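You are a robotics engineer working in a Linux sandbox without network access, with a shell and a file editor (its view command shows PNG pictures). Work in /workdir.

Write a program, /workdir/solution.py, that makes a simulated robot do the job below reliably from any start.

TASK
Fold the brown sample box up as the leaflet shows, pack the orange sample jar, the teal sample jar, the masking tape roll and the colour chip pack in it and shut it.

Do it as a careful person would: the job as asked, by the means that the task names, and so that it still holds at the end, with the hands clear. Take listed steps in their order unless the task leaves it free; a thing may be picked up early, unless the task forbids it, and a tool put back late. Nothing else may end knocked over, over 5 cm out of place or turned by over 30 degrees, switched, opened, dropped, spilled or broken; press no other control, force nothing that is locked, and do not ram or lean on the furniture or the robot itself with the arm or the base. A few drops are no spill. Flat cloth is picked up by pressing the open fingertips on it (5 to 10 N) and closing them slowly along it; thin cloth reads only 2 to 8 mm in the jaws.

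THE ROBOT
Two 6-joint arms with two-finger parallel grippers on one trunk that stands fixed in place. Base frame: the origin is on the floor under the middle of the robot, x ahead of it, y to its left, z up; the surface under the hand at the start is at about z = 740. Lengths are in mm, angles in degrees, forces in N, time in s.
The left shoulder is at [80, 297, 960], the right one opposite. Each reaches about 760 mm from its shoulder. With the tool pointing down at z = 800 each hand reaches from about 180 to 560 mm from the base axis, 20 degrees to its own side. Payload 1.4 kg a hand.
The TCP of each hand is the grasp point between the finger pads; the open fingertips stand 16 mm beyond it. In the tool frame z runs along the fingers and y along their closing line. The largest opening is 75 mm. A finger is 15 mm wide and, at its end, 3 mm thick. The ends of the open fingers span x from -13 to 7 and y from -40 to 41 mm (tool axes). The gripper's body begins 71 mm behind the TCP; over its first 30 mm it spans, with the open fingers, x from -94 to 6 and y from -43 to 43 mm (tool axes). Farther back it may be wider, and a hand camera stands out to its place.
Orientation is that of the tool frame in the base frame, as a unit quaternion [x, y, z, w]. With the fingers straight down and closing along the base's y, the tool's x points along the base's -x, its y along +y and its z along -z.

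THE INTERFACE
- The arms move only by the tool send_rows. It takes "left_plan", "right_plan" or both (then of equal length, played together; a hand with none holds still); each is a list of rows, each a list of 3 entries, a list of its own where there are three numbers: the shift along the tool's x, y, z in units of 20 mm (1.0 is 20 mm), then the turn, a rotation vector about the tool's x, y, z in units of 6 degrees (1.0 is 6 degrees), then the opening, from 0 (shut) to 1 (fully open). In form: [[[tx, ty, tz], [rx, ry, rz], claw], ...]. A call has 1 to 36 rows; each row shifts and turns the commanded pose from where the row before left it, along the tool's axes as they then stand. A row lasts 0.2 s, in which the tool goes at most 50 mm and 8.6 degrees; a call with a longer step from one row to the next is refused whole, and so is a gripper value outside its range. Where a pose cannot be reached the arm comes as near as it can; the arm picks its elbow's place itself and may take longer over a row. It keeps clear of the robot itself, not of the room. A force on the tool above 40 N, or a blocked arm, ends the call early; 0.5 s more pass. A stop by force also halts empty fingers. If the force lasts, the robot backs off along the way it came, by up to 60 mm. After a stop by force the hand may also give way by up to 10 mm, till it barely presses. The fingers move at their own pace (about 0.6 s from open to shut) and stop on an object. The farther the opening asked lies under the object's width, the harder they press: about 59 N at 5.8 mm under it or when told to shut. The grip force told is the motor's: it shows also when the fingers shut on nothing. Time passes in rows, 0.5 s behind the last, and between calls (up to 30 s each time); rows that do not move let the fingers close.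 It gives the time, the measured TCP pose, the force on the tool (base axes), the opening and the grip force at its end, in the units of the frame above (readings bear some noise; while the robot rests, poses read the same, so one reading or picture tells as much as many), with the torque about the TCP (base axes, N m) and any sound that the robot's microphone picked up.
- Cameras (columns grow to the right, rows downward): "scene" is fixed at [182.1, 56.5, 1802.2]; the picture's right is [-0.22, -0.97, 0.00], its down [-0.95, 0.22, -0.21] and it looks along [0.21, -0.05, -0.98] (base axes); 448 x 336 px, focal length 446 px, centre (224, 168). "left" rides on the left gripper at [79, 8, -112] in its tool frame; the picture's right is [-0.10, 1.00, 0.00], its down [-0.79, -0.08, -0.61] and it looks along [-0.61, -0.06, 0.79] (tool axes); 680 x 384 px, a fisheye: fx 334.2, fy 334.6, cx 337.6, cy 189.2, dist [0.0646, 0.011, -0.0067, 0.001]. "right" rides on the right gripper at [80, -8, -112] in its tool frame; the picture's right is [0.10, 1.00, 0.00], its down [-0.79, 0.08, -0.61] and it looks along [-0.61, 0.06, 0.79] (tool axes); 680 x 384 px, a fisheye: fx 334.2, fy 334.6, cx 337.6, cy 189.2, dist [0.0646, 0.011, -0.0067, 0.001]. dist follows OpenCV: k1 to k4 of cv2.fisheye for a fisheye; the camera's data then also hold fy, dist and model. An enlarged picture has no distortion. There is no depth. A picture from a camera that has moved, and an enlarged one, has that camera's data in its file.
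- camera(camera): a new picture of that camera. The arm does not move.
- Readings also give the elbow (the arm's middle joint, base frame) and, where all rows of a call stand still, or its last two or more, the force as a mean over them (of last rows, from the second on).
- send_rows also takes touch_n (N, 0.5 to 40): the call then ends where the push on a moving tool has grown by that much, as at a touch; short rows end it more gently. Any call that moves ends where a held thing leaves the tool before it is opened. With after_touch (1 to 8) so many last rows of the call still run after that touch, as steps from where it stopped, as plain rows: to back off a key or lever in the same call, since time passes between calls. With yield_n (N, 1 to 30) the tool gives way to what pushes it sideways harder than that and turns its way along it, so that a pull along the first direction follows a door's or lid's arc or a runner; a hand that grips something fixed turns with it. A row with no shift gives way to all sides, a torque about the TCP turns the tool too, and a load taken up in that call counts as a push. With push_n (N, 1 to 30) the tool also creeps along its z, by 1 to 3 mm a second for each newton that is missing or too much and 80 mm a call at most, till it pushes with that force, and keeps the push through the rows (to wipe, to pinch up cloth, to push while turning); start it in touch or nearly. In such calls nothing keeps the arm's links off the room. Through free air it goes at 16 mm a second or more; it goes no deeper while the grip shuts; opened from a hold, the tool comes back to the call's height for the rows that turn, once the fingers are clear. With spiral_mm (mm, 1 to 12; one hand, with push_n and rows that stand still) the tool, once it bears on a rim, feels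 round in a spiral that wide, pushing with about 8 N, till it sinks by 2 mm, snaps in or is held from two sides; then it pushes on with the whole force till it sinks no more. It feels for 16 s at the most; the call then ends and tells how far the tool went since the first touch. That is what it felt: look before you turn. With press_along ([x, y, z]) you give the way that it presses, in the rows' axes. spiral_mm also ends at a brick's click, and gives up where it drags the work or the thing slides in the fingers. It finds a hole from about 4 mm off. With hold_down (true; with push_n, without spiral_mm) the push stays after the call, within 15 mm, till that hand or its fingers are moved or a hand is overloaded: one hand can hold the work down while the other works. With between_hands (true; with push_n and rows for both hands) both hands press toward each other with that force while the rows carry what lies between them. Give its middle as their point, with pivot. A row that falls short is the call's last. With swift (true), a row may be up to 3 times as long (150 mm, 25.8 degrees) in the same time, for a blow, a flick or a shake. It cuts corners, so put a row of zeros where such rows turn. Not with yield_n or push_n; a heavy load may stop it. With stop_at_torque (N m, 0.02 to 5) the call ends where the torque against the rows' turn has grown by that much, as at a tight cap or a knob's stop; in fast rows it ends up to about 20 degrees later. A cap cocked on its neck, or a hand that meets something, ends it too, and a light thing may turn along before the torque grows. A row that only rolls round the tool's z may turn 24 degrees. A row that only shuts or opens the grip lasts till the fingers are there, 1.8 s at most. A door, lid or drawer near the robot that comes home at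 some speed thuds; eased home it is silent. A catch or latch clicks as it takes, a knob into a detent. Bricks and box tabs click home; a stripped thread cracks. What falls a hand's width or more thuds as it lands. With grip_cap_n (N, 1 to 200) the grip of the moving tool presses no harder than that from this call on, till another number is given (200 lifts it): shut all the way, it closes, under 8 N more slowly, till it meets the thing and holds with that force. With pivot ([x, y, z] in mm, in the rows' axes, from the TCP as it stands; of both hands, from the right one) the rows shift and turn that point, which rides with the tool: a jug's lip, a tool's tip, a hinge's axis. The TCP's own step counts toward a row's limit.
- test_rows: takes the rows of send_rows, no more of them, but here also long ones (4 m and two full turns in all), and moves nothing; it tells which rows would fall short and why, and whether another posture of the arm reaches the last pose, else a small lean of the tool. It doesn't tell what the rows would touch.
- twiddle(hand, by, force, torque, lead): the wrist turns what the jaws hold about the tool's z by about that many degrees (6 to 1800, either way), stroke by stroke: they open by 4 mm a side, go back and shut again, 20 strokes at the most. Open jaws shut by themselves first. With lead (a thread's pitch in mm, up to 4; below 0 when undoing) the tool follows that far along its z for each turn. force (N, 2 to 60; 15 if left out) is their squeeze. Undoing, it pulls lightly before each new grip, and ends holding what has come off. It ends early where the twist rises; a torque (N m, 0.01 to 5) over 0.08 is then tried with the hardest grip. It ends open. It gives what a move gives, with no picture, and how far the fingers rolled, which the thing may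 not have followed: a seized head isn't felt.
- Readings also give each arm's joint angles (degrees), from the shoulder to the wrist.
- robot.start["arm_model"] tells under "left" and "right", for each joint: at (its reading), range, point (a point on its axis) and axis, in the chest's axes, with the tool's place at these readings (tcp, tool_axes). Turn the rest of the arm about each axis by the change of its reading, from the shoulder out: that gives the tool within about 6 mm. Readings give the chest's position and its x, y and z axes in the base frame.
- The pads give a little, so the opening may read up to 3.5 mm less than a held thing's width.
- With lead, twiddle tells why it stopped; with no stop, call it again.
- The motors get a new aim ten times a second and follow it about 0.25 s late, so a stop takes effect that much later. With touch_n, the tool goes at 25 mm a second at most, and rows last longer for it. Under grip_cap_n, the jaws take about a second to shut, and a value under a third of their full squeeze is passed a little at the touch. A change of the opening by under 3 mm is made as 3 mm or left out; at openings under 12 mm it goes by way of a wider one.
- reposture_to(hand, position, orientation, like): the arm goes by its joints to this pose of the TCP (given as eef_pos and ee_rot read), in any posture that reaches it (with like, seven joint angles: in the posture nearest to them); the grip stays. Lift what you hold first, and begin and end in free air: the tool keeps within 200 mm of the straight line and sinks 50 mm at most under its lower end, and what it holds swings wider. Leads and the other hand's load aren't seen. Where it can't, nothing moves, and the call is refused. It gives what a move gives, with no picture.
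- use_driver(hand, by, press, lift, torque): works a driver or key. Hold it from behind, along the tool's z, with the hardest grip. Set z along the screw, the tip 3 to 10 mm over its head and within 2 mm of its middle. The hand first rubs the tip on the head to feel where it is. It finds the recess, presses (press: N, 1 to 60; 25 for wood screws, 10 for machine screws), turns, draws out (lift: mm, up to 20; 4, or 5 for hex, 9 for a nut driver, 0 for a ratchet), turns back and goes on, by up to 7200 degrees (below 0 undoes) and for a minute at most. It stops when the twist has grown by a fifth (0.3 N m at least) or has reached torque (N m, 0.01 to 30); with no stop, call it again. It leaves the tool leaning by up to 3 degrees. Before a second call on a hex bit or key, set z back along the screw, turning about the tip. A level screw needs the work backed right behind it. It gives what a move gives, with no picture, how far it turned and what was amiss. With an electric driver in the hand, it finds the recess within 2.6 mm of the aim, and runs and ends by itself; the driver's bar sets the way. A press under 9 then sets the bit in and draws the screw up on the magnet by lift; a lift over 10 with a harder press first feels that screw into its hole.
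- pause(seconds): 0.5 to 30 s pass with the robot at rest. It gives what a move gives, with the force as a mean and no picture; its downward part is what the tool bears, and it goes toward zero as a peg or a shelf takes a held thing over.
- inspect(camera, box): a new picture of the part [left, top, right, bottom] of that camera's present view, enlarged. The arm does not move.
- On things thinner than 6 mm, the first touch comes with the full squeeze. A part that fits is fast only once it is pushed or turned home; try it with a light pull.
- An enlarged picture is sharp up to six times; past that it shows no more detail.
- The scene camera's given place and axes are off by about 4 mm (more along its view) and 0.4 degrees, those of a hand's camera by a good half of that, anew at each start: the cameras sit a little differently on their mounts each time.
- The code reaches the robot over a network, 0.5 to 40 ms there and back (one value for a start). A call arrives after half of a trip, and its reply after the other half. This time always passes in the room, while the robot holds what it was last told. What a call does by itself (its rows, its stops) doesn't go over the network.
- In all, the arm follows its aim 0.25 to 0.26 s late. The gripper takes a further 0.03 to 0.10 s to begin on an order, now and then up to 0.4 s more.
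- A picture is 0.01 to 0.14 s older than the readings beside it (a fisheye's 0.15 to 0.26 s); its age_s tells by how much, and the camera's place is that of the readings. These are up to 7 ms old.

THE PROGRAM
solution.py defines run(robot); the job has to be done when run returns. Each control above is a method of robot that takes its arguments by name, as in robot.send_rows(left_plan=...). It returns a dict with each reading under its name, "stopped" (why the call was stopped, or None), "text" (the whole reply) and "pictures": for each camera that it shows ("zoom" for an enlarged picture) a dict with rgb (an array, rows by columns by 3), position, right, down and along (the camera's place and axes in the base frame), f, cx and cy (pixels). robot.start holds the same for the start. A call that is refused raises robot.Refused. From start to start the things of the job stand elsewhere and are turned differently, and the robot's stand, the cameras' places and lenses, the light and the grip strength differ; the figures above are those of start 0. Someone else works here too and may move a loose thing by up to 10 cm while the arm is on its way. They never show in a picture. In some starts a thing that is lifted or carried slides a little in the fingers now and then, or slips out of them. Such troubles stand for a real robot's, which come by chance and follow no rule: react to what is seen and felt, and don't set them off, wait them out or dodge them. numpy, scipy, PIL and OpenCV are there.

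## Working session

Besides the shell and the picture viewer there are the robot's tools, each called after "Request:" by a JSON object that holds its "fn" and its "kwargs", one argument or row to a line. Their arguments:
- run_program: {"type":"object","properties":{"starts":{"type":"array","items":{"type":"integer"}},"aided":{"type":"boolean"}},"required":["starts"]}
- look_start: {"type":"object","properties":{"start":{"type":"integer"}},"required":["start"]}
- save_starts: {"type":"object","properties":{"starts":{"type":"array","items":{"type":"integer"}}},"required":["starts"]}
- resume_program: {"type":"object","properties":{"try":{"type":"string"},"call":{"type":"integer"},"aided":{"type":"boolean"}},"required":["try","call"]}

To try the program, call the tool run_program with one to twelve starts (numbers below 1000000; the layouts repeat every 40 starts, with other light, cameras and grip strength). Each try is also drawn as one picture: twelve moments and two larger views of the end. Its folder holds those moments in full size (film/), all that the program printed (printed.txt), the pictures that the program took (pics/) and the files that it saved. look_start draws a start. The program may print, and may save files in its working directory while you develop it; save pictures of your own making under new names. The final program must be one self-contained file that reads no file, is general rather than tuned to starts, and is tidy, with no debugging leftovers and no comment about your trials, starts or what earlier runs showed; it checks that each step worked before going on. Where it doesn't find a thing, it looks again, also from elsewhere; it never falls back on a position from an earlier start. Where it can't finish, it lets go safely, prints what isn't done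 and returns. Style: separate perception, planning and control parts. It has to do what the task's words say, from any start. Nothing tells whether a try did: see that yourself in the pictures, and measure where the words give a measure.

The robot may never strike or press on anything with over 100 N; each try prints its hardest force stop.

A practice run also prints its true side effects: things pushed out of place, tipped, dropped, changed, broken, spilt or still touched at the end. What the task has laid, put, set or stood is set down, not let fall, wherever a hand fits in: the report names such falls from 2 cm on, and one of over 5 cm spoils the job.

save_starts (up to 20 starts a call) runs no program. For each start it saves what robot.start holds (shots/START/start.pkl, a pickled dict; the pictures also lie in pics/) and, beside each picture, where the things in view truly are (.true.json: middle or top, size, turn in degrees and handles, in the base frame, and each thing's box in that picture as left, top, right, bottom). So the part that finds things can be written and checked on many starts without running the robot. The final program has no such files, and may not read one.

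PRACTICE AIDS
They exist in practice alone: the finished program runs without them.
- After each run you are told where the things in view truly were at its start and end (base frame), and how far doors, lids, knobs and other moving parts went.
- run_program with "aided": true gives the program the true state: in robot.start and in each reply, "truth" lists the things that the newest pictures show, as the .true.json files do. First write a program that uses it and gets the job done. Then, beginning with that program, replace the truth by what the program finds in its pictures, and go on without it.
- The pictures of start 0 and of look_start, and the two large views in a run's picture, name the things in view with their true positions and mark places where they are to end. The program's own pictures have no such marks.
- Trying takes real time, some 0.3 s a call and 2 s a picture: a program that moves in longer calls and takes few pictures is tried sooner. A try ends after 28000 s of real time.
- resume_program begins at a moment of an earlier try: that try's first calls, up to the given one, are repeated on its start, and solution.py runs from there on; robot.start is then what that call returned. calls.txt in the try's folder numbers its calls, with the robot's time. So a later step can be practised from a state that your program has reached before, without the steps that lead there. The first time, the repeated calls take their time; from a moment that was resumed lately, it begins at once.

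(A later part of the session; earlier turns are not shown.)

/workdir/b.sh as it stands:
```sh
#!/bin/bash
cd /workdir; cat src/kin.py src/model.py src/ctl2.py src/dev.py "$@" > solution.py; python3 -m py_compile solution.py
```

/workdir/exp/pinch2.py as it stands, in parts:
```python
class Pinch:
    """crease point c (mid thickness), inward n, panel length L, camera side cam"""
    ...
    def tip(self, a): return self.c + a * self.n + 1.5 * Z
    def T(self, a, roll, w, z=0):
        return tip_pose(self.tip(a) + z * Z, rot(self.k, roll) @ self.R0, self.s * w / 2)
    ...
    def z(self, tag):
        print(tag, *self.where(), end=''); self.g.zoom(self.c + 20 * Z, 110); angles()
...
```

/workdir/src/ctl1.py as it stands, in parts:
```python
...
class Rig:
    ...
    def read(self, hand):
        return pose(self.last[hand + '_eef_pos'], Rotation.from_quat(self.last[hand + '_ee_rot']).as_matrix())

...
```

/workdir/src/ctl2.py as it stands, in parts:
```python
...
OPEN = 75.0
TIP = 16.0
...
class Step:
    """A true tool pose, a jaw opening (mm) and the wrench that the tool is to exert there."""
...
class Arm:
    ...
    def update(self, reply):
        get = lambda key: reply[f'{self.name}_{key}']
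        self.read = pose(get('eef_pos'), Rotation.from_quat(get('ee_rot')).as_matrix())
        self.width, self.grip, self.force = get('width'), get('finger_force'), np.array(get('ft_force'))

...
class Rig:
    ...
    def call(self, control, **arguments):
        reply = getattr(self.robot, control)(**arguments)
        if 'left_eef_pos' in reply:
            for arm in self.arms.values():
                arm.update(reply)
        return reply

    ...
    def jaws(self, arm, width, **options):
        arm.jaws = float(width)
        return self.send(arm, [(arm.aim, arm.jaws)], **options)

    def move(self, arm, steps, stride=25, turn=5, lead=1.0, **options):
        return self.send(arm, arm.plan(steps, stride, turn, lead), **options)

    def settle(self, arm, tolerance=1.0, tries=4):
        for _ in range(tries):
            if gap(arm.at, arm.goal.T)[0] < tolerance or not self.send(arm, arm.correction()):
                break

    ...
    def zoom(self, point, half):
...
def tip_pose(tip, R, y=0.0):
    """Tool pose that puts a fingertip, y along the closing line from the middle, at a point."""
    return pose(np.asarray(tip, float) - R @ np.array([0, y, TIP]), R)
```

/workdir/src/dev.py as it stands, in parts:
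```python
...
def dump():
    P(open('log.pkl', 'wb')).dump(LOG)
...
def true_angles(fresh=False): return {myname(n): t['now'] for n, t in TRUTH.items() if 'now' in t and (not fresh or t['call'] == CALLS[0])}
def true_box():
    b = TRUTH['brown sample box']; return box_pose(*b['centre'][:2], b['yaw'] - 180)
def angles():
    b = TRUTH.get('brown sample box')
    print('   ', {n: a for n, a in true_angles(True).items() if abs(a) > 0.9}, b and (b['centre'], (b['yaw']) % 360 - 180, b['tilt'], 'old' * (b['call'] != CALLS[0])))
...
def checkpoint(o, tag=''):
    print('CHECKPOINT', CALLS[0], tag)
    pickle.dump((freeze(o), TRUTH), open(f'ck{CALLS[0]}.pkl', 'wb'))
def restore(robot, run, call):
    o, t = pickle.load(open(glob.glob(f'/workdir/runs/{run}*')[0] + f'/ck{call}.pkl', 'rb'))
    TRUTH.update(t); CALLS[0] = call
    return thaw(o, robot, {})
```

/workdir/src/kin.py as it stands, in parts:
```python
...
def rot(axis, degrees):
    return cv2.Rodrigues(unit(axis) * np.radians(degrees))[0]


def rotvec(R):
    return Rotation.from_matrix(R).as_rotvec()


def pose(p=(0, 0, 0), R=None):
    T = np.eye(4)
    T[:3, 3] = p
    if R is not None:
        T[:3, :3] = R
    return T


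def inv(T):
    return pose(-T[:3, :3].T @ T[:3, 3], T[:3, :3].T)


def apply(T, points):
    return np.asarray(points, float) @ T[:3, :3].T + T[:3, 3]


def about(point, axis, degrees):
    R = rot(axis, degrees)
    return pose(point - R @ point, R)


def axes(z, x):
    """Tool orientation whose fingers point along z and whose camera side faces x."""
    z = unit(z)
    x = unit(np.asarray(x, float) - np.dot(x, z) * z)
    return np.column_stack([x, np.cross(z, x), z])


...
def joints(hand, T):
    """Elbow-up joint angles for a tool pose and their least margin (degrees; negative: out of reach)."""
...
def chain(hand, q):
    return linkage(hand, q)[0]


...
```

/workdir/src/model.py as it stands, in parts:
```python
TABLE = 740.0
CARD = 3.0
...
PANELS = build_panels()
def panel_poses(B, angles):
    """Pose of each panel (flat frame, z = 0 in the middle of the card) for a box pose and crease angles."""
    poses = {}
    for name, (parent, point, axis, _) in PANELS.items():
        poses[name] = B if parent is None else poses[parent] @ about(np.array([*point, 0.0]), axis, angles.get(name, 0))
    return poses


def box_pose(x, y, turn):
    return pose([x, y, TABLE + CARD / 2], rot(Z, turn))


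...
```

View /workdir/runs/026_start17/film.png

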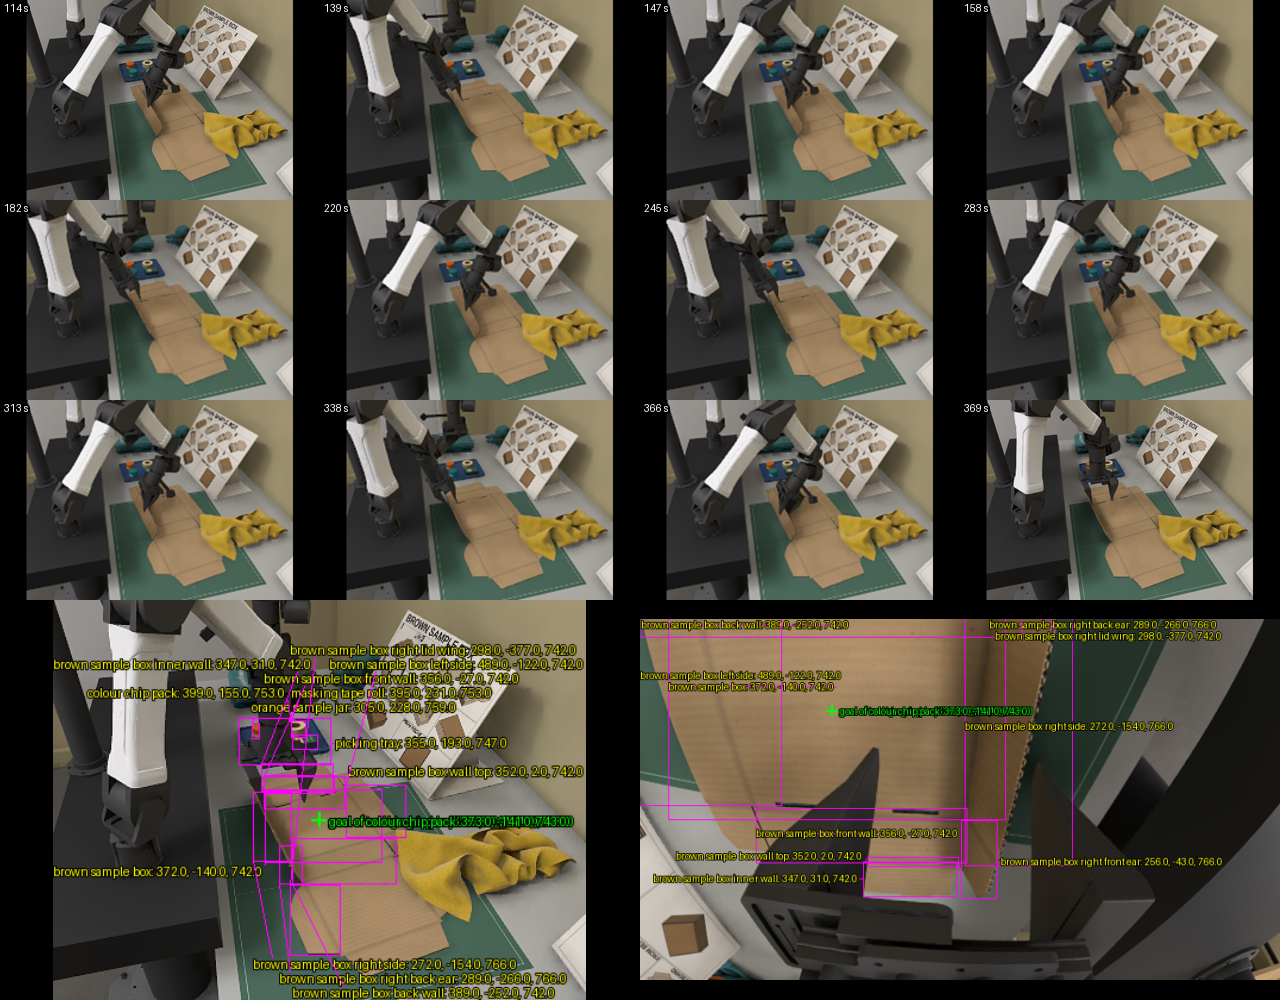

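```bash
cd /workdir && cat > exp/e18.py <<'EOF'

def reverse2(self, th0, ws, roll=30, press=22, dwell=10):
        g, arm, n = self.g, self.arm, self.n
        a = min(56, 70 - self.L * np.cos(np.radians(th0))); r0 = 3
        g.move(arm, [Step(self.T(a, r0, 75, 70), 75), self.T(a, r0, 75, 50)]); g.settle(arm, 1.5)
        g.move(arm, [self.T(a, r0, 75, 3)], stride=15); g.settle(arm, 1.5)
        g.move(arm, [Step(self.T(a, r0, 75), None, -press * Z, self.tip(a))], lead=0); self.z('anchored')
        g.move(arm, [Step(self.T(a, r, 75), None, -press * Z + r / 30 * 7 * n, self.tip(a), self.k * 4 * r) for r in np.linspace(r0, roll, 4)[1:]], turn=4, lead=0.7); self.z('rolled')
        w0 = 75
        for w1 in ws:
            g.move(arm, [Step(self.T(a, roll, w - 4), w, -press * Z + 9 * n, self.tip(a), self.k * 200) for w in np.arange(w0 - 3.5, w1 - 1, -3.5)], lead=1); self.z('w%d' % (w1)); w0 = arm.jaws
        g.call('pause', seconds=dwell); self.z('dwelt')
        g.move(arm, [Step(self.T(a, roll, w), w, -press * Z, self.tip(a)) for w in (40, 50, 62, 75)] + [Step(self.T(a, r0 + 5, 75), 75, -10 * Z, self.tip(a)), self.T(a, r0, 75, 5), self.T(a, r0, 75, 70)]); self.z('free')

def run(robot):
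    g = restore(robot,'026',157); a=g.arms['right']; B=true_box()
    P=Pinch(g,a,apply(B,[-91.5,-10,0]),B[:3,0],53.5,-B[:3,1])
    reverse2(P,true_angles()['near'],(61,47,40,33,29.5,26,22.5))
    checkpoint(g)
    dump()
EOF
./b.sh exp/pinch2.py exp/e18.py
```

```text
(no output)
```

Request:
{"fn": "resume_program", "kwargs": {
  "try": "026_start17",
  "call": 157,
  "aided": true
}}

```text
start 17: the program ran to its end; ended at 402 s after 29 calls; force stops 0; side effects: none; picture: runs/027_start17/film.png
truly, at the start (base frame, mm): brown sample box middle [404.0, -114.0, 741.0], turned -171.0 degrees; orange sample jar middle [305.0, 228.0, 759.0], turned -87.0 degrees; brown sample box inside top [404.0, -115.0, 743.0], turned -171.0 degrees; teal sample jar middle [309.0, 152.0, 759.0], turned -87.0 degrees; masking tape roll middle [395.0, 231.0, 753.0], turned -177.0 degrees; colour chip pack middle [399.0, 155.0, 753.0], turned -87.0 degrees; brown sample box right front ear middle [270.0, -21.0, 741.0], turned to -0.0 degrees (shut 90.0, open 0.0); picking tray middle [355.0, 193.0, 747.0], turned -87.0 degrees; brown sample box right side middle [287.0, -132.0, 741.0], turned to -0.0 degrees (shut 90.0, open 0.0); brown sample box front wall middle [386.0, -2.0, 741.0], turned to -0.0 degrees (shut 90.0, open 0.0); brown sample box wall top middle [382.0, 28.0, 741.0], turned to 0.0 degrees (shut 90.0, open 0.0); brown sample box inner wall middle [377.0, 57.0, 741.0], turned to 0.0 degrees (shut 90.0, open 0.0); folded teal t-shirt middle [364.0, 478.0, 792.0], turned -90.0 degrees; brown sample box right back ear middle [305.0, -243.0, 741.0], turned to 0.0 degrees (shut 90.0, open 0.0); folded teal t-shirt middle [377.0,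 477.0, 771.0], turned -89.0 degrees; folded teal t-shirt middle [368.0, 480.0, 750.0], turned -91.0 degrees
truly, at the end (base frame, mm): brown sample box middle [376.0, -141.0, 742.0], turned -172.0 degrees; orange sample jar middle [305.0, 228.0, 759.0], turned -87.0 degrees; brown sample box inside top [376.0, -142.0, 743.0], turned -172.0 degrees; teal sample jar middle [309.0, 152.0, 759.0], turned -87.0 degrees; masking tape roll middle [395.0, 231.0, 753.0], turned -177.0 degrees; colour chip pack middle [399.0, 155.0, 753.0], turned -87.0 degrees; brown sample box right side middle [283.0, -154.0, 768.0], turned to 84.0 degrees (shut 90.0, open 0.0); brown sample box right back ear middle [299.0, -265.0, 768.0], turned to 0.6 degrees (shut 90.0, open 0.0); brown sample box right front ear middle [268.0, -42.0, 768.0], turned to 0.5 degrees (shut 90.0, open 0.0); brown sample box back wall middle [392.0, -253.0, 742.0], turned to 0.0 degrees (shut 90.0, open 0.0); picking tray middle [355.0, 193.0, 747.0], turned -87.0 degrees; brown sample box front wall middle [361.0, -29.0, 742.0], turned to 0.0 degrees (shut 90.0, open 0.0); brown sample box wall top middle [356.0, 1.0, 742.0], turned to -0.0 degrees (shut 90.0, open 0.0); brown sample box left side middle [493.0, -124.0, 742.0], turned to 0.5 degrees (shut 90.0, open 0.0); brown sample box inner wall middle [352.0, 30.0, 742.0], turned to -0.0 degrees (shut 90.0, open 0.0); brown sample box right lid wing middle [300.0, -378.0, 742.0], turned to 0.0 degrees (shut 90.0, open 0.0)
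truly, parts that move: brown sample box right front ear turns from 90 (shut) to 0 (open) degrees: -0 at the start, -11 to 0.5 on the way, 0.5 at the end; brown sample box right side turns from 90 (shut) to 0 (open) degrees: -0 at the start, -0 to 141.4 on the way, 84 at the end; brown sample box front wall turns from 90 (shut) to 0 (open) degrees: -0 at the start, -0 to 0.1 on the way, 0 at the end; brown sample box wall top turns from 90 (shut) to 0 (open) degrees: 0 at the start, 0 to 0 on the way, -0 at the end; brown sample box inner wall turns from 90 (shut) to 0 (open) degrees: 0 at the start, 0 to 0 on the way, -0 at the end; brown sample box right back ear turns from 90 (shut) to 0 (open) degrees: 0 at the start, -11.2 to 0.6 on the way, 0.6 at the end; brown sample box back wall turns from 90 (shut) to 0 (open) degrees: -0 at the start, -0 to -0 on the way, 0 at the end; brown sample box right lid wing turns from 90 (shut) to 0 (open) degrees: 0 at the start, 0 to 0 on the way, 0 at the end
anchored 165 a 44.7 z -1.6 roll 4.1 w 74.5 grip 0.0 F [-0.2 -1.3 18.1]    {'near': 68.5} ([372.0, -140.0, 741.0], 8.0, 0, '')
rolled 167 a 48.9 z -1.3 roll 30.5 w 73.7 grip 0.2 F [-5.8 -0.5 14.7]    {'near': 82.7} ([372.0, -140.0, 741.0], 8.0, 0, '')
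w61 169 a 47.4 z -1.4 roll 31.7 w 60.0 grip 0.1 F [-8.9 -0.7 15.7]    {'near': 97.2} ([373.0, -139.0, 741.0], 8.0, 0, '')
w47 171 a 46.5 z -1.2 roll 31.9 w 46.0 grip 0.0 F [-9.5  0.2 15.3]    {'near': 111.9} ([373.0, -139.0, 741.0], 8.0, 0, '')
w40 173 a 46.4 z -1.4 roll 31.8 w 39.5 grip 0.0 F [-11.1   0.1  14.5]    {'near': 118.7} ([374.0, -139.0, 741.0], 8.0, 0, '')
w33 175 a 45.3 z -1.5 roll 32.2 w 32.3 grip 0.0 F [-8.2  0.1 14.9]    {'near': 130.0} ([374.0, -139.0, 741.0], 8.0, 0, '')
w29 177 a 44.9 z -1.5 roll 32.5 w 29.6 grip 1.3 F [-9.3  0.4 15.4]    {'near': 134.9, 'near back ear': -1.2, 'near front ear': -1.2} ([374.0, -140.0, 741.0], 8.0, 0, '')
w26 179 a 43.8 z -1.1 roll 32.8 w 26.6 grip 4.9 F [-9.   0.3 14.8]    {'near': 138.3, 'near back ear': -3.7, 'near front ear': -3.7} ([374.0, -140.0, 741.0], 8.0, 0, '')
w22 181 a 42.8 z -0.4 roll 33.4 w 23.6 grip 5.6 F [-8.8 -0.2 15.6]    {'near': 139.3, 'near back ear': -6.0, 'near front ear': -5.9} ([376.0, -141.0, 741.0], 8.0, 0, '')
dwelt 183 a 43.7 z -0.9 roll 33.4 w 23.6 grip 5.2 F [-7.2  1.  13.8]    {'near': 141.4, 'near back ear': -11.2, 'near front ear': -11.0} ([376.0, -141.0, 741.0], 8.0, 0, '')
free 185 a 53.5 z 73.8 roll 1.8 w 74.9 grip 0.0 F [ 0.9 -1.7 -2.1]    {'near': 84.0} ([376.0, -141.0, 742.0], 8.0, 0, '')
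CHECKPOINT 186
```

```bash
cd /workdir
ls runs | tail -3; cat runs/023*/printed.txt | head -20; cat runs/018*/printed.txt | head -30
```

```text
025_start17
026_start17
027_start17
close 83 a -4.1 z -1.7 roll -1.9 w 49.0 grip 22.7 F [-0.4 -1.  19.6]    {'near': 16.2} ([408.0, -121.0, 742.0], 9.0, 0, '')
rolled 85 a -2.1 z -0.6 roll 25.1 w 47.9 grip 14.0 F [-2.8 -0.6 13.7]    {'near': 44.3} ([408.0, -121.0, 741.0], 9.0, 0, '')
clamped 87 a 5.7 z 33.0 roll 27.7 w 1.9 grip 57.8 F [-5.  -1.3  3.4]    {'near': 117.5} ([396.0, -121.0, 741.0], 9.0, 0, '')
CHECKPOINT 88 
pressed 89 a 6.8 z 31.5 roll 27.8 w 2.7 grip 14.2 F [-3.4  0.8  9.3]    {'near': 117.6} ([396.0, -121.0, 741.0], 9.0, 0, '')
to130 91 a 11.3 z 28.8 roll 28.7 w 2.7 grip 16.2 F [-6.8 -0.2 11.1]    {'near': 121.9} ([396.0, -121.0, 741.0], 9.0, 0, '')
to148 93 a 14.0 z 26.0 roll 30.2 w 3.4 grip 14.8 F [-0.9  1.9 15.3]    {'near': 126.6} ([396.0, -121.0, 741.0], 9.0, 0, '')
opened 95 a 27.1 z 0.3 roll 22.0 w 33.8 grip 1.5 F [2.  2.2 4.6]    {'near': 113.8} ([397.0, -121.0, 741.0], 9.0, 0, '')
to165 97 a 25.4 z -0.0 roll 11.7 w 34.2 grip 3.3 F [0.2 3.4 8.2]    {'near': 103.3} ([398.0, -121.0, 741.0], 9.0, 0, '')
to175 99 a 24.7 z -1.2 roll 8.6 w 34.2 grip 4.0 F [-1.7  2.5 17.2]    {'near': 100.6} ([398.0, -121.0, 741.0], 9.0, 0, '')
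to185 101 a 24.4 z -2.3 roll 8.4 w 34.2 grip 3.0 F [-4.7  1.5 26.4]    {'near': 100.6} ([398.0, -121.0, 741.0], 9.0, 0, '')
free 103 a 25.9 z 77.4 roll -0.3 w 49.4 grip 0.0 F [ 3.9  0.8 -0.3]    {'near': 70.7} ([437.0, -119.0, 742.0], 4.0, 0, '')
CHECKPOINT 104 
press 62 a 2.3 z -1.5 roll -1.3 w 68.0 grip 0.1 F [-1.6  0.1 21. ]    {} ([407.0, -122.0, 741.0], 9.0, 0, '')
close 64 a -1.8 z -1.3 roll -2.3 w 50.5 grip 10.2 F [-1.1  1.4 15.6]    {} ([409.0, -121.0, 741.0], 9.0, 0, '')
r10 66 a -1.4 z -1.6 roll 9.5 w 50.5 grip 9.0 F [-3.1 -0.4 17.3]    {'near': 12.1} ([409.0, -121.0, 741.0], 9.0, 0, '')
r20 68 a -1.1 z -1.4 roll 19.8 w 50.2 grip 7.3 F [-3.7 -0.8 17.6]    {'near': 22.3} ([409.0, -121.0, 741.0], 9.0, 0, '')
r30 70 a -0.9 z -1.3 roll 30.0 w 49.8 grip 5.9 F [-3.5  0.6 16.7]    {'near': 32.5} ([409.0, -121.0, 741.0], 9.0, 0, '')
r40 72 a -0.4 z -1.1 roll 39.7 w 49.8 grip 4.4 F [-3.3  0.3 14.9]    {'near': 42.2} ([409.0, -121.0, 741.0], 9.0, 0, '')
free 74 a 1.2 z 13.1 roll -1.1 w 74.5 grip 0.0 F [ 2.9  0.9 -1.8]    {'near': 15.9} ([408.0, -122.0, 742.0], 9.0, 0, '')
CHECKPOINT 75 
press 79 a 1.7 z -1.6 roll -1.7 w 65.7 grip 0.1 F [-0.3  1.1 19.5]    {'near': 15.9} ([408.0, -121.0, 741.0], 9.0, 0, '')
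close 81 a -3.1 z -1.3 roll -2.4 w 48.6 grip 21.5 F [-1.   1.2 16.4]    {'near': 16.3} ([408.0, -121.0, 741.0], 9.0, 0, '')
r15 83 a -2.5 z -1.3 roll 15.5 w 48.3 grip 10.5 F [-3.1  0.1 16.6]    {'near': 34.7} ([408.0, -121.0, 741.0], 9.0, 0, '')
r30 85 a -1.6 z -1.0 roll 30.0 w 47.9 grip 7.3 F [-3.3  0.7 15.4]    {'near': 49.6} ([408.0, -121.0, 741.0], 9.0, 0, '')
r40 87 a -1.6 z -1.1 roll 40.2 w 47.5 grip 9.6 F [-3.3  0.5 15.4]    {'near': 60.0} ([408.0, -121.0, 741.0], 9.0, 0, '')
free 89 a 2.3 z 13.0 roll -1.1 w 74.9 grip 0.1 F [ 3.4  1.  -2.2]    {'near': 27.7} ([408.0, -122.0, 742.0], 9.0, 0, '')
CHECKPOINT 90 
press 96 a 1.9 z -1.5 roll -1.3 w 61.9 grip 0.5 F [-0.1 -0.8 17.5]    {'near': 27.7} ([408.0, -122.0, 741.0], 9.0, 0, '')
   !! 98 stopped in row 2 (right hand): the force on the tool passed its limit at 40 N (the readings are from after the stop); the commanded pose is now the measured one
close 98 a -2.1 z 0.5 roll -2.5 w 43.3 grip 7.3 F [-0.5  0.5  4.5]    {'near': 29.3} ([408.0, -121.0, 742.0], 9.0, 0, '')
r20 100 a -2.5 z 0.1 roll 19.7 w 41.8 grip 3.1 F [-3.   0.9 19.1]    {'near': 51.8} ([409.0, -121.0, 741.0], 9.0, 0, '')
r40 102 a -0.3 z -1.2 roll 40.0 w 42.9 grip 8.5 F [-1.5  0.6 16.1]    {'near': 71.7} ([409.0, -121.0, 741.0], 9.0, 0, '')
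free 104 a 2.1 z 12.4 roll -1.4 w 74.9 grip 0.0 F [ 3.7  1.1 -1.3]    {'near': 34.0} ([407.0, -122.0, 742.0], 9.0, 0, '')
CHECKPOINT 105 
```

```bash
cd /workdir && cat > src/skills.py <<'EOF'


class Box:
    """Where the blank lies and how far each crease is folded."""

    def __init__(self, B):
        self.B, self.angles = B, dict.fromkeys(PANELS, 0.0)

    def at(self, u, v, z=0.0):
        return apply(self.B, [u, v, z])

    def poses(self, **changes):
        return panel_poses(self.B, {**self.angles, **changes})

    def crease(self, name, along=0.0):
        parent, point, axis, _ = PANELS[name]
        P = self.poses()[parent]
        return apply(P, np.array([*point, 0.0]) + along * np.abs(axis)), P[:3, :3] @ axis


def margin(hand, steps):
    return min(joints(hand, step.T if isinstance(step, Step) else step)[1] for step in steps)


class Section:
    """Finger poses in a cut across a level crease: a runs inward from it, roll leans the hand inward."""

    def __init__(self, box, name, length, along, camera):
        self.c, self.k = box.crease(name, along)
        self.n, self.length = np.cross(self.k, Z), length
        self.R = axes(-Z, camera * self.k)
        self.inner = np.sign(self.R[:, 1] @ self.n)

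    def spot(self, a, z=0.0):
        return self.c + a * self.n + (CARD / 2 + z) * Z

    def hand(self, tip, roll, width):
        return tip_pose(tip, rot(self.k, roll) @ self.R, self.inner * width / 2)

    def stand(self, a, roll, width, z=0.0):
        return self.hand(self.spot(a, z), roll, width)

    def on_panel(self, angle, radius, off=0.0):
        R = rot(self.k, angle)
        return self.c + R @ (off * Z - radius * self.n)

    def edge(self, angle):
        return self.length * np.cos(np.radians(angle)), self.length * np.sin(np.radians(angle))


class Folder:
    def __init__(self, rig, box):
        self.rig, self.box, self.arm = rig, box, rig.arms['right']

    def hover(self, T, jaws, clear=90):
        """Goes over a pose by way of free air."""
        arm, top = self.arm, TABLE + TIP + clear
        lifted = lambda A: pose([*A[:2, 3], max(A[2, 3], top)], A[:3, :3])
        self.rig.move(arm, [lifted(arm.goal.T)])
        self.rig.travel(arm, lifted(T), jaws)
        self.rig.move(arm, [T])
        self.rig.settle(arm, 1.5)

    def seat(self, cut, angle, press=20):
        """Straddles a low panel, one fingertip in its crease and one at its edge, and takes it."""
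        rig, arm, lean = self.rig, self.arm, -2.5
        wide = min(OPEN, cut.edge(angle)[0] + 15)
        self.hover(cut.stand(7, lean, wide, cut.edge(angle)[1] + 12), wide)
        rig.move(arm, [cut.stand(7, lean, wide, 3)], stride=12)
        rig.settle(arm, 1.2)
        at = cut.spot(-8 if angle < 4 else 3)
        rig.move(arm, [Step(cut.stand(7, lean, wide), None, -press * Z, at, dwell=1)], lead=0)
        width = cut.edge(angle - lean)[0] - 4.5
        rig.move(arm, [Step(cut.stand(-2.5, lean, width + 2), None, -press * Z + 2 * cut.n, at)], lead=0)
        rig.jaws(arm, width, grip_cap_n=200)
        self.note('seated', cut)
        return width

    def lever(self, cut, width, roll, press=20, moment=350):
        steps = [Step(cut.stand(-2.5, r, width + 2), width, -press * Z + 3 * cut.n, cut.spot(-2.5),
                      cut.k * moment * min(1, r / 23)) for r in np.linspace(0, roll, 5)[1:]]
        self.rig.move(self.arm, steps, turn=4, lead=0.7)
        self.note('levered', cut)

    def lift(self, cut, angle, roll, dwell=4):
        rig, arm = self.rig, self.arm
        width = self.seat(cut, angle)
        self.lever(cut, width, roll)
        rig.call('pause', seconds=dwell)
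        rig.move(arm, [Step(cut.stand(-2.5, 0.7 * roll, width + 16), width + 16, -5 * Z, cut.spot(-2.5), dwell=2),
                       cut.stand(5.5, 0.5 * roll, width + 24, 12), Step(cut.stand(7, 0, OPEN, 50), OPEN)], turn=4)
        self.note('free', cut)

    def stand_up(self, cut, angle, last_roll, roll=25, moment=300):
        rig, arm = self.rig, self.arm
        width = self.seat(cut, angle)
        self.lever(cut, width, roll, press=16, moment=moment)
        depth = cut.edge(angle + 2.5)[1]
        steps = [Step(cut.stand(-2.5, roll, width + 2), width, -4 * Z, cut.spot(-2.5), cut.k * moment)]
        for w in (35, 22, 12, 3):
            turned = roll + np.degrees(np.arctan2(depth, w) + np.arcsin(CARD / np.hypot(w, depth)))
            radius = cut.length - np.sqrt(w * w + depth * depth - CARD ** 2)
            steps.append(Step(cut.hand(cut.on_panel(turned, radius, CARD / 2), roll, w), 0, -3 * Z, cut.c, cut.k * moment))
        steps[-1].dwell = 3
        rig.move(arm, steps, stride=30)
        self.note('clamped', cut)
        held = lambda r, out=0: cut.hand(cut.on_panel(90 + r, radius + out), r, 0)
        rig.move(arm, [Step(held(r), 0, -4 * Z, cut.c, cut.k * moment) for r in np.linspace(roll, last_roll, 4)[1:]])
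        rig.call('pause', seconds=10)
        self.note('over', cut)
        rest = rest_angle(90 + last_roll) - 90
        rig.move(arm, [Step(held(r), 0, -2 * Z, cut.c) for r in np.linspace(last_roll, rest, 5)[1:]])
        rig.jaws(arm, 45)
        rig.move(arm, [held(rest, 45)])
        self.note('free', cut)

    def overfold(self, cut, angle, target=139, roll=30, press=22):
        """One fingertip pins the parent while the other pushes the standing panel over toward it."""
        rig, arm = self.rig, self.arm
        a = min(46, 70 - cut.edge(angle)[0])
        self.hover(cut.stand(a, 3, OPEN, cut.length + 5), OPEN)
        rig.move(arm, [cut.stand(a, 3, OPEN, 3)], stride=15)
        rig.settle(arm, 1.5)
        pin = cut.spot(a)
        rig.move(arm, [Step(cut.stand(a, 3, OPEN), None, -press * Z, pin)], lead=0)
        rig.move(arm, [Step(cut.stand(a, r, OPEN), None, -press * Z + 7 * r / roll * cut.n, pin, cut.k * 4 * r)
                       for r in np.linspace(3, roll, 4)[1:]], turn=4, lead=0.7)
        t = np.radians(target)
        last = (a * np.sin(t) + CARD / 2 * (1 + np.cos(t))) / np.sin(t - np.radians(roll + 2)) - 5
        widths = np.linspace(OPEN, last, int((OPEN - last) / 3.5) + 1)[1:]
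        rig.move(arm, [Step(cut.stand(a, roll, w - 4), w, -press * Z + 9 * cut.n, pin, cut.k * 200) for w in widths])
        rig.call('pause', seconds=10)
        self.note('over', cut)
        rig.move(arm, [Step(cut.stand(a, roll, w), w, -press * Z, pin) for w in (40, 50, 62, OPEN)]
                 + [Step(cut.stand(a, 8, OPEN), OPEN, -10 * Z, pin), cut.stand(a, 3, OPEN, 5), cut.stand(a, 3, OPEN, 70)])
        self.note('free', cut)

    def grasp_pose(self, name, point, camera):
        """Hand that comes down the face of a standing panel to take it between the pads."""
        P = self.box.poses()[name]
        normal = P[:3, 2]
        return tip_pose(apply(P, [*point, 0]), axes(-Z + normal * normal[2], camera * np.cross(Z, normal)))

    def carry(self, name, point, B):
        """Takes a standing wall and slides the box to a new pose by it."""
        rig, arm, box = self.rig, self.arm, self.box
        move = B @ inv(box.B)
        T = max((self.grasp_pose(name, point, camera) for camera in (1, -1)), key=lambda T: margin(arm.name, [T, move @ T]))
        self.hover(T @ pose([0, 0, -45]), 40)
        rig.move(arm, [T])
        rig.settle(arm)
        rig.jaws(arm, 0)
        rig.move(arm, [move @ T], stride=12, turn=3)
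        rig.settle(arm)
        rig.jaws(arm, 40)
        rig.move(arm, [move @ T @ pose([0, 0, -45])])
        self.note('carried')

    def turn_ear(self, name, target=138, press=5, moment=90):
        rig, arm, box = self.rig, self.arm, self.box
        outline = np.array(PANELS[name][3])
        su, sv = np.sign(outline.mean(0))
        c, k = box.crease(name, 0)
        start = box.angles[name]
        def path(camera, ahead=0):
            T = self.grasp_pose(name, (su * 120, sv * 116), camera)
            return lambda angle: about(c, k, angle - start) @ T
        camera = max((1, -1), key=lambda camera: margin(arm.name, [path(camera)(a) for a in np.linspace(start, target, 8)]))
        held = path(camera)
        print(name, 'margin', margin(arm.name, [held(a) for a in np.linspace(start, target, 8)]))
        self.hover(held(start) @ pose([0, 0, -40]), 36)
        rig.move(arm, [held(start)])
        rig.settle(arm)
        rig.jaws(arm, 0)
        self.note('clamped')
        a0 = start
        for a1 in (45, 90, target):
            rig.move(arm, [Step(held(a), 0, -press * Z, moment=k * moment) for a in np.linspace(a0, a1, 6)[1:]], turn=8)
            a0 = a1
            self.note('ear %d' % a1)
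        rig.call('pause', seconds=10)
        rest = rest_angle(target)
        rig.move(arm, [Step(held(a), 0, -press * Z * (a > rest + 5)) for a in np.linspace(target, rest, 6)[1:]], turn=8)
        rig.jaws(arm, 36)
        rig.move(arm, [held(rest) @ pose([0, 0, -45])])
        self.note('free')


def rest_angle(held):
    return 0.68 * (held - 16)
EOF
python3 - <<'EOF'
s=open('/workdir/src/ctl2.py').read()
s=s.replace('''    def settle(self''','''    def travel(self, arm, T, jaws=None):
        """Like move, but the wrist turns the way that its joint allows."""
        A = arm.goal.T
        q0, q1 = joints(arm.name, A)[0], joints(arm.name, T)[0]
        count = int(max(np.abs(q1 - q0).max() / 15, 1)) + 1
        steps = []
        for s in np.arange(1, count + 1) / count:
            P = chain(arm.name, (1 - s) * q0 + s * q1)
            P[2, 3] = max(P[2, 3], (1 - s) * A[2, 3] + s * T[2, 3])
            steps.append(Step(P, jaws))
        return self.move(arm, steps, stride=40, turn=8)

    def settle(self''')
open('/workdir/src/ctl2.py','w').write(s)
EOF
cat > src/dev2.py <<'EOF'

def refresh(self):
    self.rig.zoom(self.box.at(0, -40, 30), 230)
    self.box.B = true_box(); self.box.angles.update({n: a for n, a in true_angles().items() if n in PANELS})
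def note(self, tag, cut=None):
    arm = self.arm; A = arm.at; s = ''
    if cut is not None:
        t = apply(A, [0, cut.inner * arm.width / 2, 16]) - cut.spot(0)
        s = 'a %.1f z %.1f roll %.1f' % (t @ cut.n, t[2], np.degrees(np.arctan2(-A[:3, 2] @ cut.n, -A[2, 2])))
    else: s = 'off %s rot %s' % (A[:3, 3] - arm.goal.T[:3, 3], np.degrees(rotvec(A[:3, :3] @ arm.goal.T[:3, :3].T)))
    self.rig.zoom(self.box.at(0, -40, 30), 230)
    old = LAST.copy(); now = true_angles(); LAST.update(now)
    b = TRUTH['brown sample box']
    print(CALLS[0], tag, s, 'w %.1f g %.0f F' % (arm.width, arm.grip), arm.force.round(), {n: a for n, a in now.items() if abs(a - old.get(n, 0)) > 0.6}, b['centre'], b['yaw'] % 360 - 180, b['tilt'] or '', 'old' * (b['call'] != CALLS[0]))
LAST = {}
Folder.refresh = refresh; Folder.note = note
def resume(robot, run, call):
    o = restore(robot, run, call)
    if isinstance(o, Rig): o = Folder(o, Box(true_box()))
    o.refresh(); LAST.update(true_angles()); return o
EOF
cat > b.sh <<'EOF'
#!/bin/bash
cd /workdir; cat src/kin.py src/model.py src/ctl2.py src/skills.py src/dev.py src/dev2.py "$@" > solution.py; python3 -m py_compile solution.py
EOF
cat > exp/e19.py <<'EOF'

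def run(robot):
    f = resume(robot,'027',186); box=f.box
    try:
        f.carry('near',(-118,0),box_pose(350,-160,0)); f.refresh(); checkpoint(f)
        cut=lambda: Section(box,'far',53.5,-10,CAM)
        CAM=max((1,-1),key=lambda c: margin('right',[Section(box,'far',53.5,-10,c).stand(0,r,50) for r in (0,45)]))
        f.lift(cut(),0,40); f.refresh()
        f.stand_up(cut(),box.angles['far'],48); f.refresh(); checkpoint(f)
        f.turn_ear('near front ear'); f.refresh(); checkpoint(f)
    finally: dump()
EOF
./b.sh exp/e19.py
```

```text
(no output)
```

Request:
{"fn": "resume_program", "kwargs": {
  "try": "027_start17",
  "call": 186,
  "aided": true
}}

```text
start 17: the program ran to its end; ended at 513 s after 89 calls; force stops 0; side effects: none; picture: runs/028_start17/film.png
truly, at the start (base frame, mm): brown sample box middle [404.0, -114.0, 741.0], turned -171.0 degrees; orange sample jar middle [305.0, 228.0, 759.0], turned -87.0 degrees; brown sample box inside top [404.0, -115.0, 743.0], turned -171.0 degrees; teal sample jar middle [309.0, 152.0, 759.0], turned -87.0 degrees; masking tape roll middle [395.0, 231.0, 753.0], turned -177.0 degrees; colour chip pack middle [399.0, 155.0, 753.0], turned -87.0 degrees; brown sample box right front ear middle [270.0, -21.0, 741.0], turned to -0.0 degrees (shut 90.0, open 0.0); picking tray middle [355.0, 193.0, 747.0], turned -87.0 degrees; brown sample box right side middle [287.0, -132.0, 741.0], turned to -0.0 degrees (shut 90.0, open 0.0); brown sample box front wall middle [386.0, -2.0, 741.0], turned to -0.0 degrees (shut 90.0, open 0.0); brown sample box wall top middle [382.0, 28.0, 741.0], turned to 0.0 degrees (shut 90.0, open 0.0); brown sample box inner wall middle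 [377.0, 57.0, 741.0], turned to 0.0 degrees (shut 90.0, open 0.0); folded teal t-shirt middle [364.0, 478.0, 792.0], turned -90.0 degrees; brown sample box right back ear middle [305.0, -243.0, 741.0], turned to 0.0 degrees (shut 90.0, open 0.0); folded teal t-shirt middle [377.0, 477.0, 771.0], turned -89.0 degrees; folded teal t-shirt middle [368.0, 480.0, 750.0], turned -91.0 degrees
truly, at the end (base frame, mm): brown sample box middle [355.0, -167.0, 742.0], turned 177.0 degrees; orange sample jar middle [305.0, 228.0, 759.0], turned -87.0 degrees; brown sample box inside top [355.0, -168.0, 743.0], turned 177.0 degrees; teal sample jar middle [309.0, 152.0, 759.0], turned -87.0 degrees; masking tape roll middle [395.0, 231.0, 753.0], turned -177.0 degrees; colour chip pack middle [399.0, 155.0, 753.0], turned -87.0 degrees; brown sample box right front ear middle [293.0, -76.0, 772.0], turned to 80.6 degrees (shut 90.0, open 0.0); brown sample box right side middle [259.0, -162.0, 768.0], turned to 81.9 degrees (shut 90.0, open 0.0); brown sample box front wall middle [360.0, -54.0, 742.0], turned to 0.2 degrees (shut 90.0, open 0.0); brown sample box wall top middle [362.0, -24.0, 742.0], turned to 0.0 degrees (shut 90.0, open 0.0); brown sample box inner wall middle [363.0, 6.0, 742.0], turned to 0.0 degrees (shut 90.0, open 0.0); picking tray middle [355.0, 193.0, 747.0], turned -87.0 degrees; brown sample box left front ear middle [456.0, -59.0, 768.0], turned to -1.1 degrees (shut 90.0, open 0.0); brown sample box left side middle [450.0, -171.0, 768.0], turned to 81.3 degrees (shut 90.0, open 0.0); brown sample box right back ear middle [254.0, -274.0, 768.0], turned to 0.6 degrees (shut 90.0, open 0.0); brown sample box back wall middle [349.0, -280.0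, 742.0], turned to -0.1 degrees (shut 90.0, open 0.0)
truly, parts that move: brown sample box right front ear turns from 90 (shut) to 0 (open) degrees: -0 at the start, -11 to 136 on the way, 80.6 at the end; brown sample box right side turns from 90 (shut) to 0 (open) degrees: -0 at the start, -0 to 141.4 on the way, 81.9 at the end; brown sample box front wall turns from 90 (shut) to 0 (open) degrees: -0 at the start, -0 to 0.5 on the way, 0.2 at the end; brown sample box wall top turns from 90 (shut) to 0 (open) degrees: 0 at the start, 0 to 0 on the way, 0 at the end; brown sample box inner wall turns from 90 (shut) to 0 (open) degrees: 0 at the start, 0 to 0 on the way, 0 at the end; brown sample box right back ear turns from 90 (shut) to 0 (open) degrees: 0 at the start, -11.2 to 0.6 on the way, 0.6 at the end; brown sample box back wall turns from 90 (shut) to 0 (open) degrees: 0 at the start, -0.3 to 0.1 on the way, -0.1 at the end; brown sample box left side turns from 90 (shut) to 0 (open) degrees: 0.5 at the start, 0.4 to 137.4 on the way, 81.3 at the end
208 carried off [7.9 6.3 2.7] rot [ 1.7 -1.4 -0. ] w 39.9 g 0 F [ 1. -1. -2.] {} [352.0, -160.0, 742.0] 0.0  
CHECKPOINT 209 
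222 seated a 0.1 z -3.2 roll -3.0 w 50.5 g 10 F [ 0. -0. 16.] {} [352.0, -160.0, 741.0] 0.0  
224 levered a 4.0 z -2.4 roll 39.2 w 49.8 g 5 F [-0. -1. 19.] {'far': 43.4} [352.0, -160.0, 741.0] 0.0  
227 free a 1.9 z 52.5 roll 1.6 w 74.9 g 0 F [-6. -2.  2.] {'far': 20.9} [352.0, -160.0, 742.0] 0.0  
241 seated a -0.2 z -2.8 roll -2.9 w 46.4 g 11 F [-1. -0. 17.] {'far': 21.9} [352.0, -160.0, 741.0] 0.0  
243 levered a 2.3 z -1.2 roll 24.2 w 46.4 g 11 F [ 2.  1. 16.] {'far': 49.8} [352.0, -160.0, 741.0] 0.0  
245 clamped a 14.9 z 27.2 roll 24.9 w 2.3 g 57 F [4. 1. 0.] {'far': 114.4} [351.0, -164.0, 742.0] -1.0  
248 over a 27.8 z 19.3 roll 47.8 w 2.3 g 57 F [-0. -1.  6.] {'far': 137.4, 'far back ear': -4.2, 'far front ear': -4.0} [350.0, -163.0, 741.0] -1.0  
252 free a 7.4 z 78.3 roll -6.5 w 44.8 g 0 F [ 1.  1. -0.] {'far': 81.4, 'far back ear': -1.1, 'far front ear': -1.1} [354.0, -160.0, 742.0] 0.0  
CHECKPOINT 253 
near front ear margin 34.10682722373784
263 clamped off [0.1 1.3 0.3] rot [-0.2  0.1  0.3] w 2.3 g 57 F [-2. -3.  1.] {} [356.0, -160.0, 742.0] 0.0  
265 ear 45 off [-0.8 -0.  -0.7] rot [-0.3  0.5  0.6] w 2.3 g 57 F [-0.  0.  5.] {'near front ear': 43.6} [355.0, -162.0, 742.0] -1.0  
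267 ear 90 off [-0.6  0.3 -0.7] rot [0.2 0.2 0.6] w 2.3 g 57 F [4. 4. 2.] {'near front ear': 87.9} [353.0, -163.0, 742.0] -2.0  
269 ear 138 off [ 0.3  1.2 -1. ] rot [ 0.4 -0.   0.7] w 2.3 g 57 F [2. 2. 2.] {'near front ear': 135.0} [352.0, -165.0, 742.0] -2.0  
274 free off [4.6 4.5 4.2] rot [ 1.  -1.   0.1] w 36.1 g 0 F [-0. -1. -2.] {'near front ear': 80.6} [355.0, -167.0, 742.0] -3.0  
CHECKPOINT 275
```

```bash
cd /workdir && cat > exp/e20.py <<'EOF'

def section(box,name,L,along,rolls):
    return max((Section(box,name,L,along,c) for c in (1,-1)),key=lambda s: margin('right',[s.stand(0,r,50) for r in rolls]))
def run(robot):
    f = resume(robot,'028',275); box=f.box
    try:
        for n in ('far front ear','near back ear','far back ear'):
            f.turn_ear(n); f.refresh()
        checkpoint(f)
        cut=lambda: section(box,'top',58.6,0,(0,45))
        tot=lambda: box.angles['top']+box.angles['inner']
        f.lift(cut(),0,45); f.refresh(); checkpoint(f)
        f.stand_up(cut(),tot(),40); f.refresh(); checkpoint(f)
    finally: dump()
EOF
./b.sh exp/e20.py
```

```text
(no output)
```

Request:
{"fn": "resume_program", "kwargs": {
  "try": "028_start17",
  "call": 275,
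  "aided": true
}}

```text
start 17: the program crashed; ended at 513 s after 2 calls; force stops 0; side effects: none; picture: runs/029_start17/film.png
truly, at the start (base frame, mm): brown sample box middle [404.0, -114.0, 741.0], turned -171.0 degrees; orange sample jar middle [305.0, 228.0, 759.0], turned -87.0 degrees; brown sample box inside top [404.0, -115.0, 743.0], turned -171.0 degrees; teal sample jar middle [309.0, 152.0, 759.0], turned -87.0 degrees; masking tape roll middle [395.0, 231.0, 753.0], turned -177.0 degrees; colour chip pack middle [399.0, 155.0, 753.0], turned -87.0 degrees; brown sample box right front ear middle [270.0, -21.0, 741.0], turned to -0.0 degrees (shut 90.0, open 0.0); picking tray middle [355.0, 193.0, 747.0], turned -87.0 degrees; brown sample box right side middle [287.0, -132.0, 741.0], turned to -0.0 degrees (shut 90.0, open 0.0); brown sample box front wall middle [386.0, -2.0, 741.0], turned to -0.0 degrees (shut 90.0, open 0.0); brown sample box wall top middle [382.0, 28.0, 741.0], turned to 0.0 degrees (shut 90.0, open 0.0); brown sample box inner wall middle [377.0, 57.0, 741.0], turned to 0.0 degrees (shut 90.0, open 0.0); folded teal t-shirt middle [364.0, 478.0, 792.0], turned -90.0 degrees; brown sample box right back ear middle [305.0, -243.0, 741.0], turned to 0.0 degrees (shut 90.0, open 0.0); folded teal t-shirt middle [377.0, 477.0, 771.0], turned -89.0 degrees; folded teal t-shirt middle [368.0, 480.0, 750.0], turned -91.0 degrees
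truly, at the end (base frame, mm): brown sample box middle [355.0, -167.0, 742.0], turned 177.0 degrees; orange sample jar middle [305.0, 228.0, 759.0], turned -87.0 degrees; brown sample box inside top [355.0, -168.0, 743.0], turned 177.0 degrees; teal sample jar middle [309.0, 152.0, 759.0], turned -87.0 degrees; masking tape roll middle [395.0, 231.0, 753.0], turned -177.0 degrees; colour chip pack middle [399.0, 155.0, 753.0], turned -87.0 degrees; brown sample box right front ear middle [293.0, -76.0, 772.0], turned to 80.6 degrees (shut 90.0, open 0.0); brown sample box right side middle [259.0, -162.0, 768.0], turned to 81.9 degrees (shut 90.0, open 0.0); brown sample box front wall middle [360.0, -54.0, 742.0], turned to 0.2 degrees (shut 90.0, open 0.0); brown sample box wall top middle [362.0, -24.0, 742.0], turned to 0.0 degrees (shut 90.0, open 0.0); brown sample box inner wall middle [363.0, 6.0, 742.0], turned to 0.0 degrees (shut 90.0, open 0.0); picking tray middle [355.0, 193.0, 747.0], turned -87.0 degrees; brown sample box left front ear middle [456.0, -59.0, 768.0], turned to -1.1 degrees (shut 90.0, open 0.0); brown sample box left side middle [450.0, -171.0, 768.0], turned to 81.3 degrees (shut 90.0, open 0.0); brown sample box right back ear middle [254.0, -274.0, 768.0], turned to 0.6 degrees (shut 90.0, open 0.0); brown sample box back wall middle [349.0, -280.0, 742.0], turned to -0.1 degrees (shut 90.0, open 0.0)
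truly, parts that move: brown sample box right front ear turns from 90 (shut) to 0 (open) degrees: -0 at the start, -0 to 136 on the way, 80.6 at the end; brown sample box right side turns from 90 (shut) to 0 (open) degrees: -0 at the start, -0 to 84 on the way, 81.9 at the end; brown sample box front wall turns from 90 (shut) to 0 (open) degrees: -0 at the start, -0 to 0.5 on the way, 0.2 at the end; brown sample box wall top turns from 90 (shut) to 0 (open) degrees: 0 at the start, 0 to 0 on the way, 0 at the end; brown sample box inner wall turns from 90 (shut) to 0 (open) degrees: 0 at the start, 0 to 0 on the way, 0 at the end; brown sample box right back ear turns from 90 (shut) to 0 (open) degrees: 0 at the start, 0 to 0.6 on the way, 0.6 at the end; brown sample box back wall turns from 90 (shut) to 0 (open) degrees: 0 at the start, -0.3 to 0.1 on the way, -0.1 at the end; brown sample box left side turns from 90 (shut) to 0 (open) degrees: 0.5 at the start, 0.4 to 137.4 on the way, 81.3 at the end
far front ear margin -0.9733018116091614
Traceback (most recent call last):
  File "solution.py", line 643, in run
    f.turn_ear(n); f.refresh()
    ~~~~~~~~~~^^^
  File "solution.py", line 535, in turn_ear
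    self.hover(held(start) @ pose([0, 0, -40]), 36)
    ~~~~~~~~~~^^^^^^^^^^^^^^^^^^^^^^^^^^^^^^^^^^^^^
  File "solution.py", line 424, in hover
    self.rig.travel(arm, lifted(T), jaws)
    ~~~~~~~~~~~~~~~^^^^^^^^^^^^^^^^^^^^^^
  File "solution.py", line 339, in travel
    return self.move(arm, steps, stride=40, turn=8)
           ~~~~~~~~~^^^^^^^^^^^^^^^^^^^^^^^^^^^^^^^
  File "solution.py", line 327, in move
    return self.send(arm, arm.plan(steps, stride, turn, lead), **options)
                          ~~~~~~~~^^^^^^^^^^^^^^^^^^^^^^^^^^^
  File "solution.py", line 260, in plan
    raise Failure(f'the {self.name} arm cannot reach {step.T[:3, 3].round()} {q.round()}')
<run_path>.Failure: the right arm cannot reach [466. -57. 846.] [ 25.  53.  59.  76.  86. 119.]
```

```bash
cd /workdir && python3 - <<'EOF'
s=open('/workdir/src/skills.py').read()
a=s.index("        def path(camera, ahead=0)"); b=s.index("        self.hover(held(start)")
s=s[:a]+'''        options = []
        for camera in (1, -1):
            T = self.grasp_pose(name, (su * 120, sv * 116), camera)
            angles = np.linspace(start, target, 15)
            fine = np.cumprod([joints(arm.name, about(c, k, a - start) @ T)[1] > 3 for a in angles])
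            options.append((fine.sum(), angles[fine.sum() - 1], T))
        _, target, T = max(options, key=lambda option: option[0])
        held = lambda angle: about(c, k, angle - start) @ T
'''+s[b:]
a=s.index("        self.note('clamped')\n        a0"); b=s.index("        rig.call('pause', seconds=10)\n        rest = rest_angle(target)")
s=s[:a]+'''        rig.move(arm, [Step(held(a), 0, -press * Z, moment=k * moment) for a in np.linspace(start, target, 18)[1:]], turn=8)
        self.note('turned')
'''+s[b:]
open('/workdir/src/skills.py','w').write(s)
s=open('/workdir/exp/e20.py').read()
s=s.replace("            f.turn_ear(n); f.refresh()","            while box.angles[n]<65: f.turn_ear(n); f.refresh()")
open('/workdir/exp/e20.py','w').write(s)
EOF
./b.sh exp/e20.py
```

```text
(no output)
```

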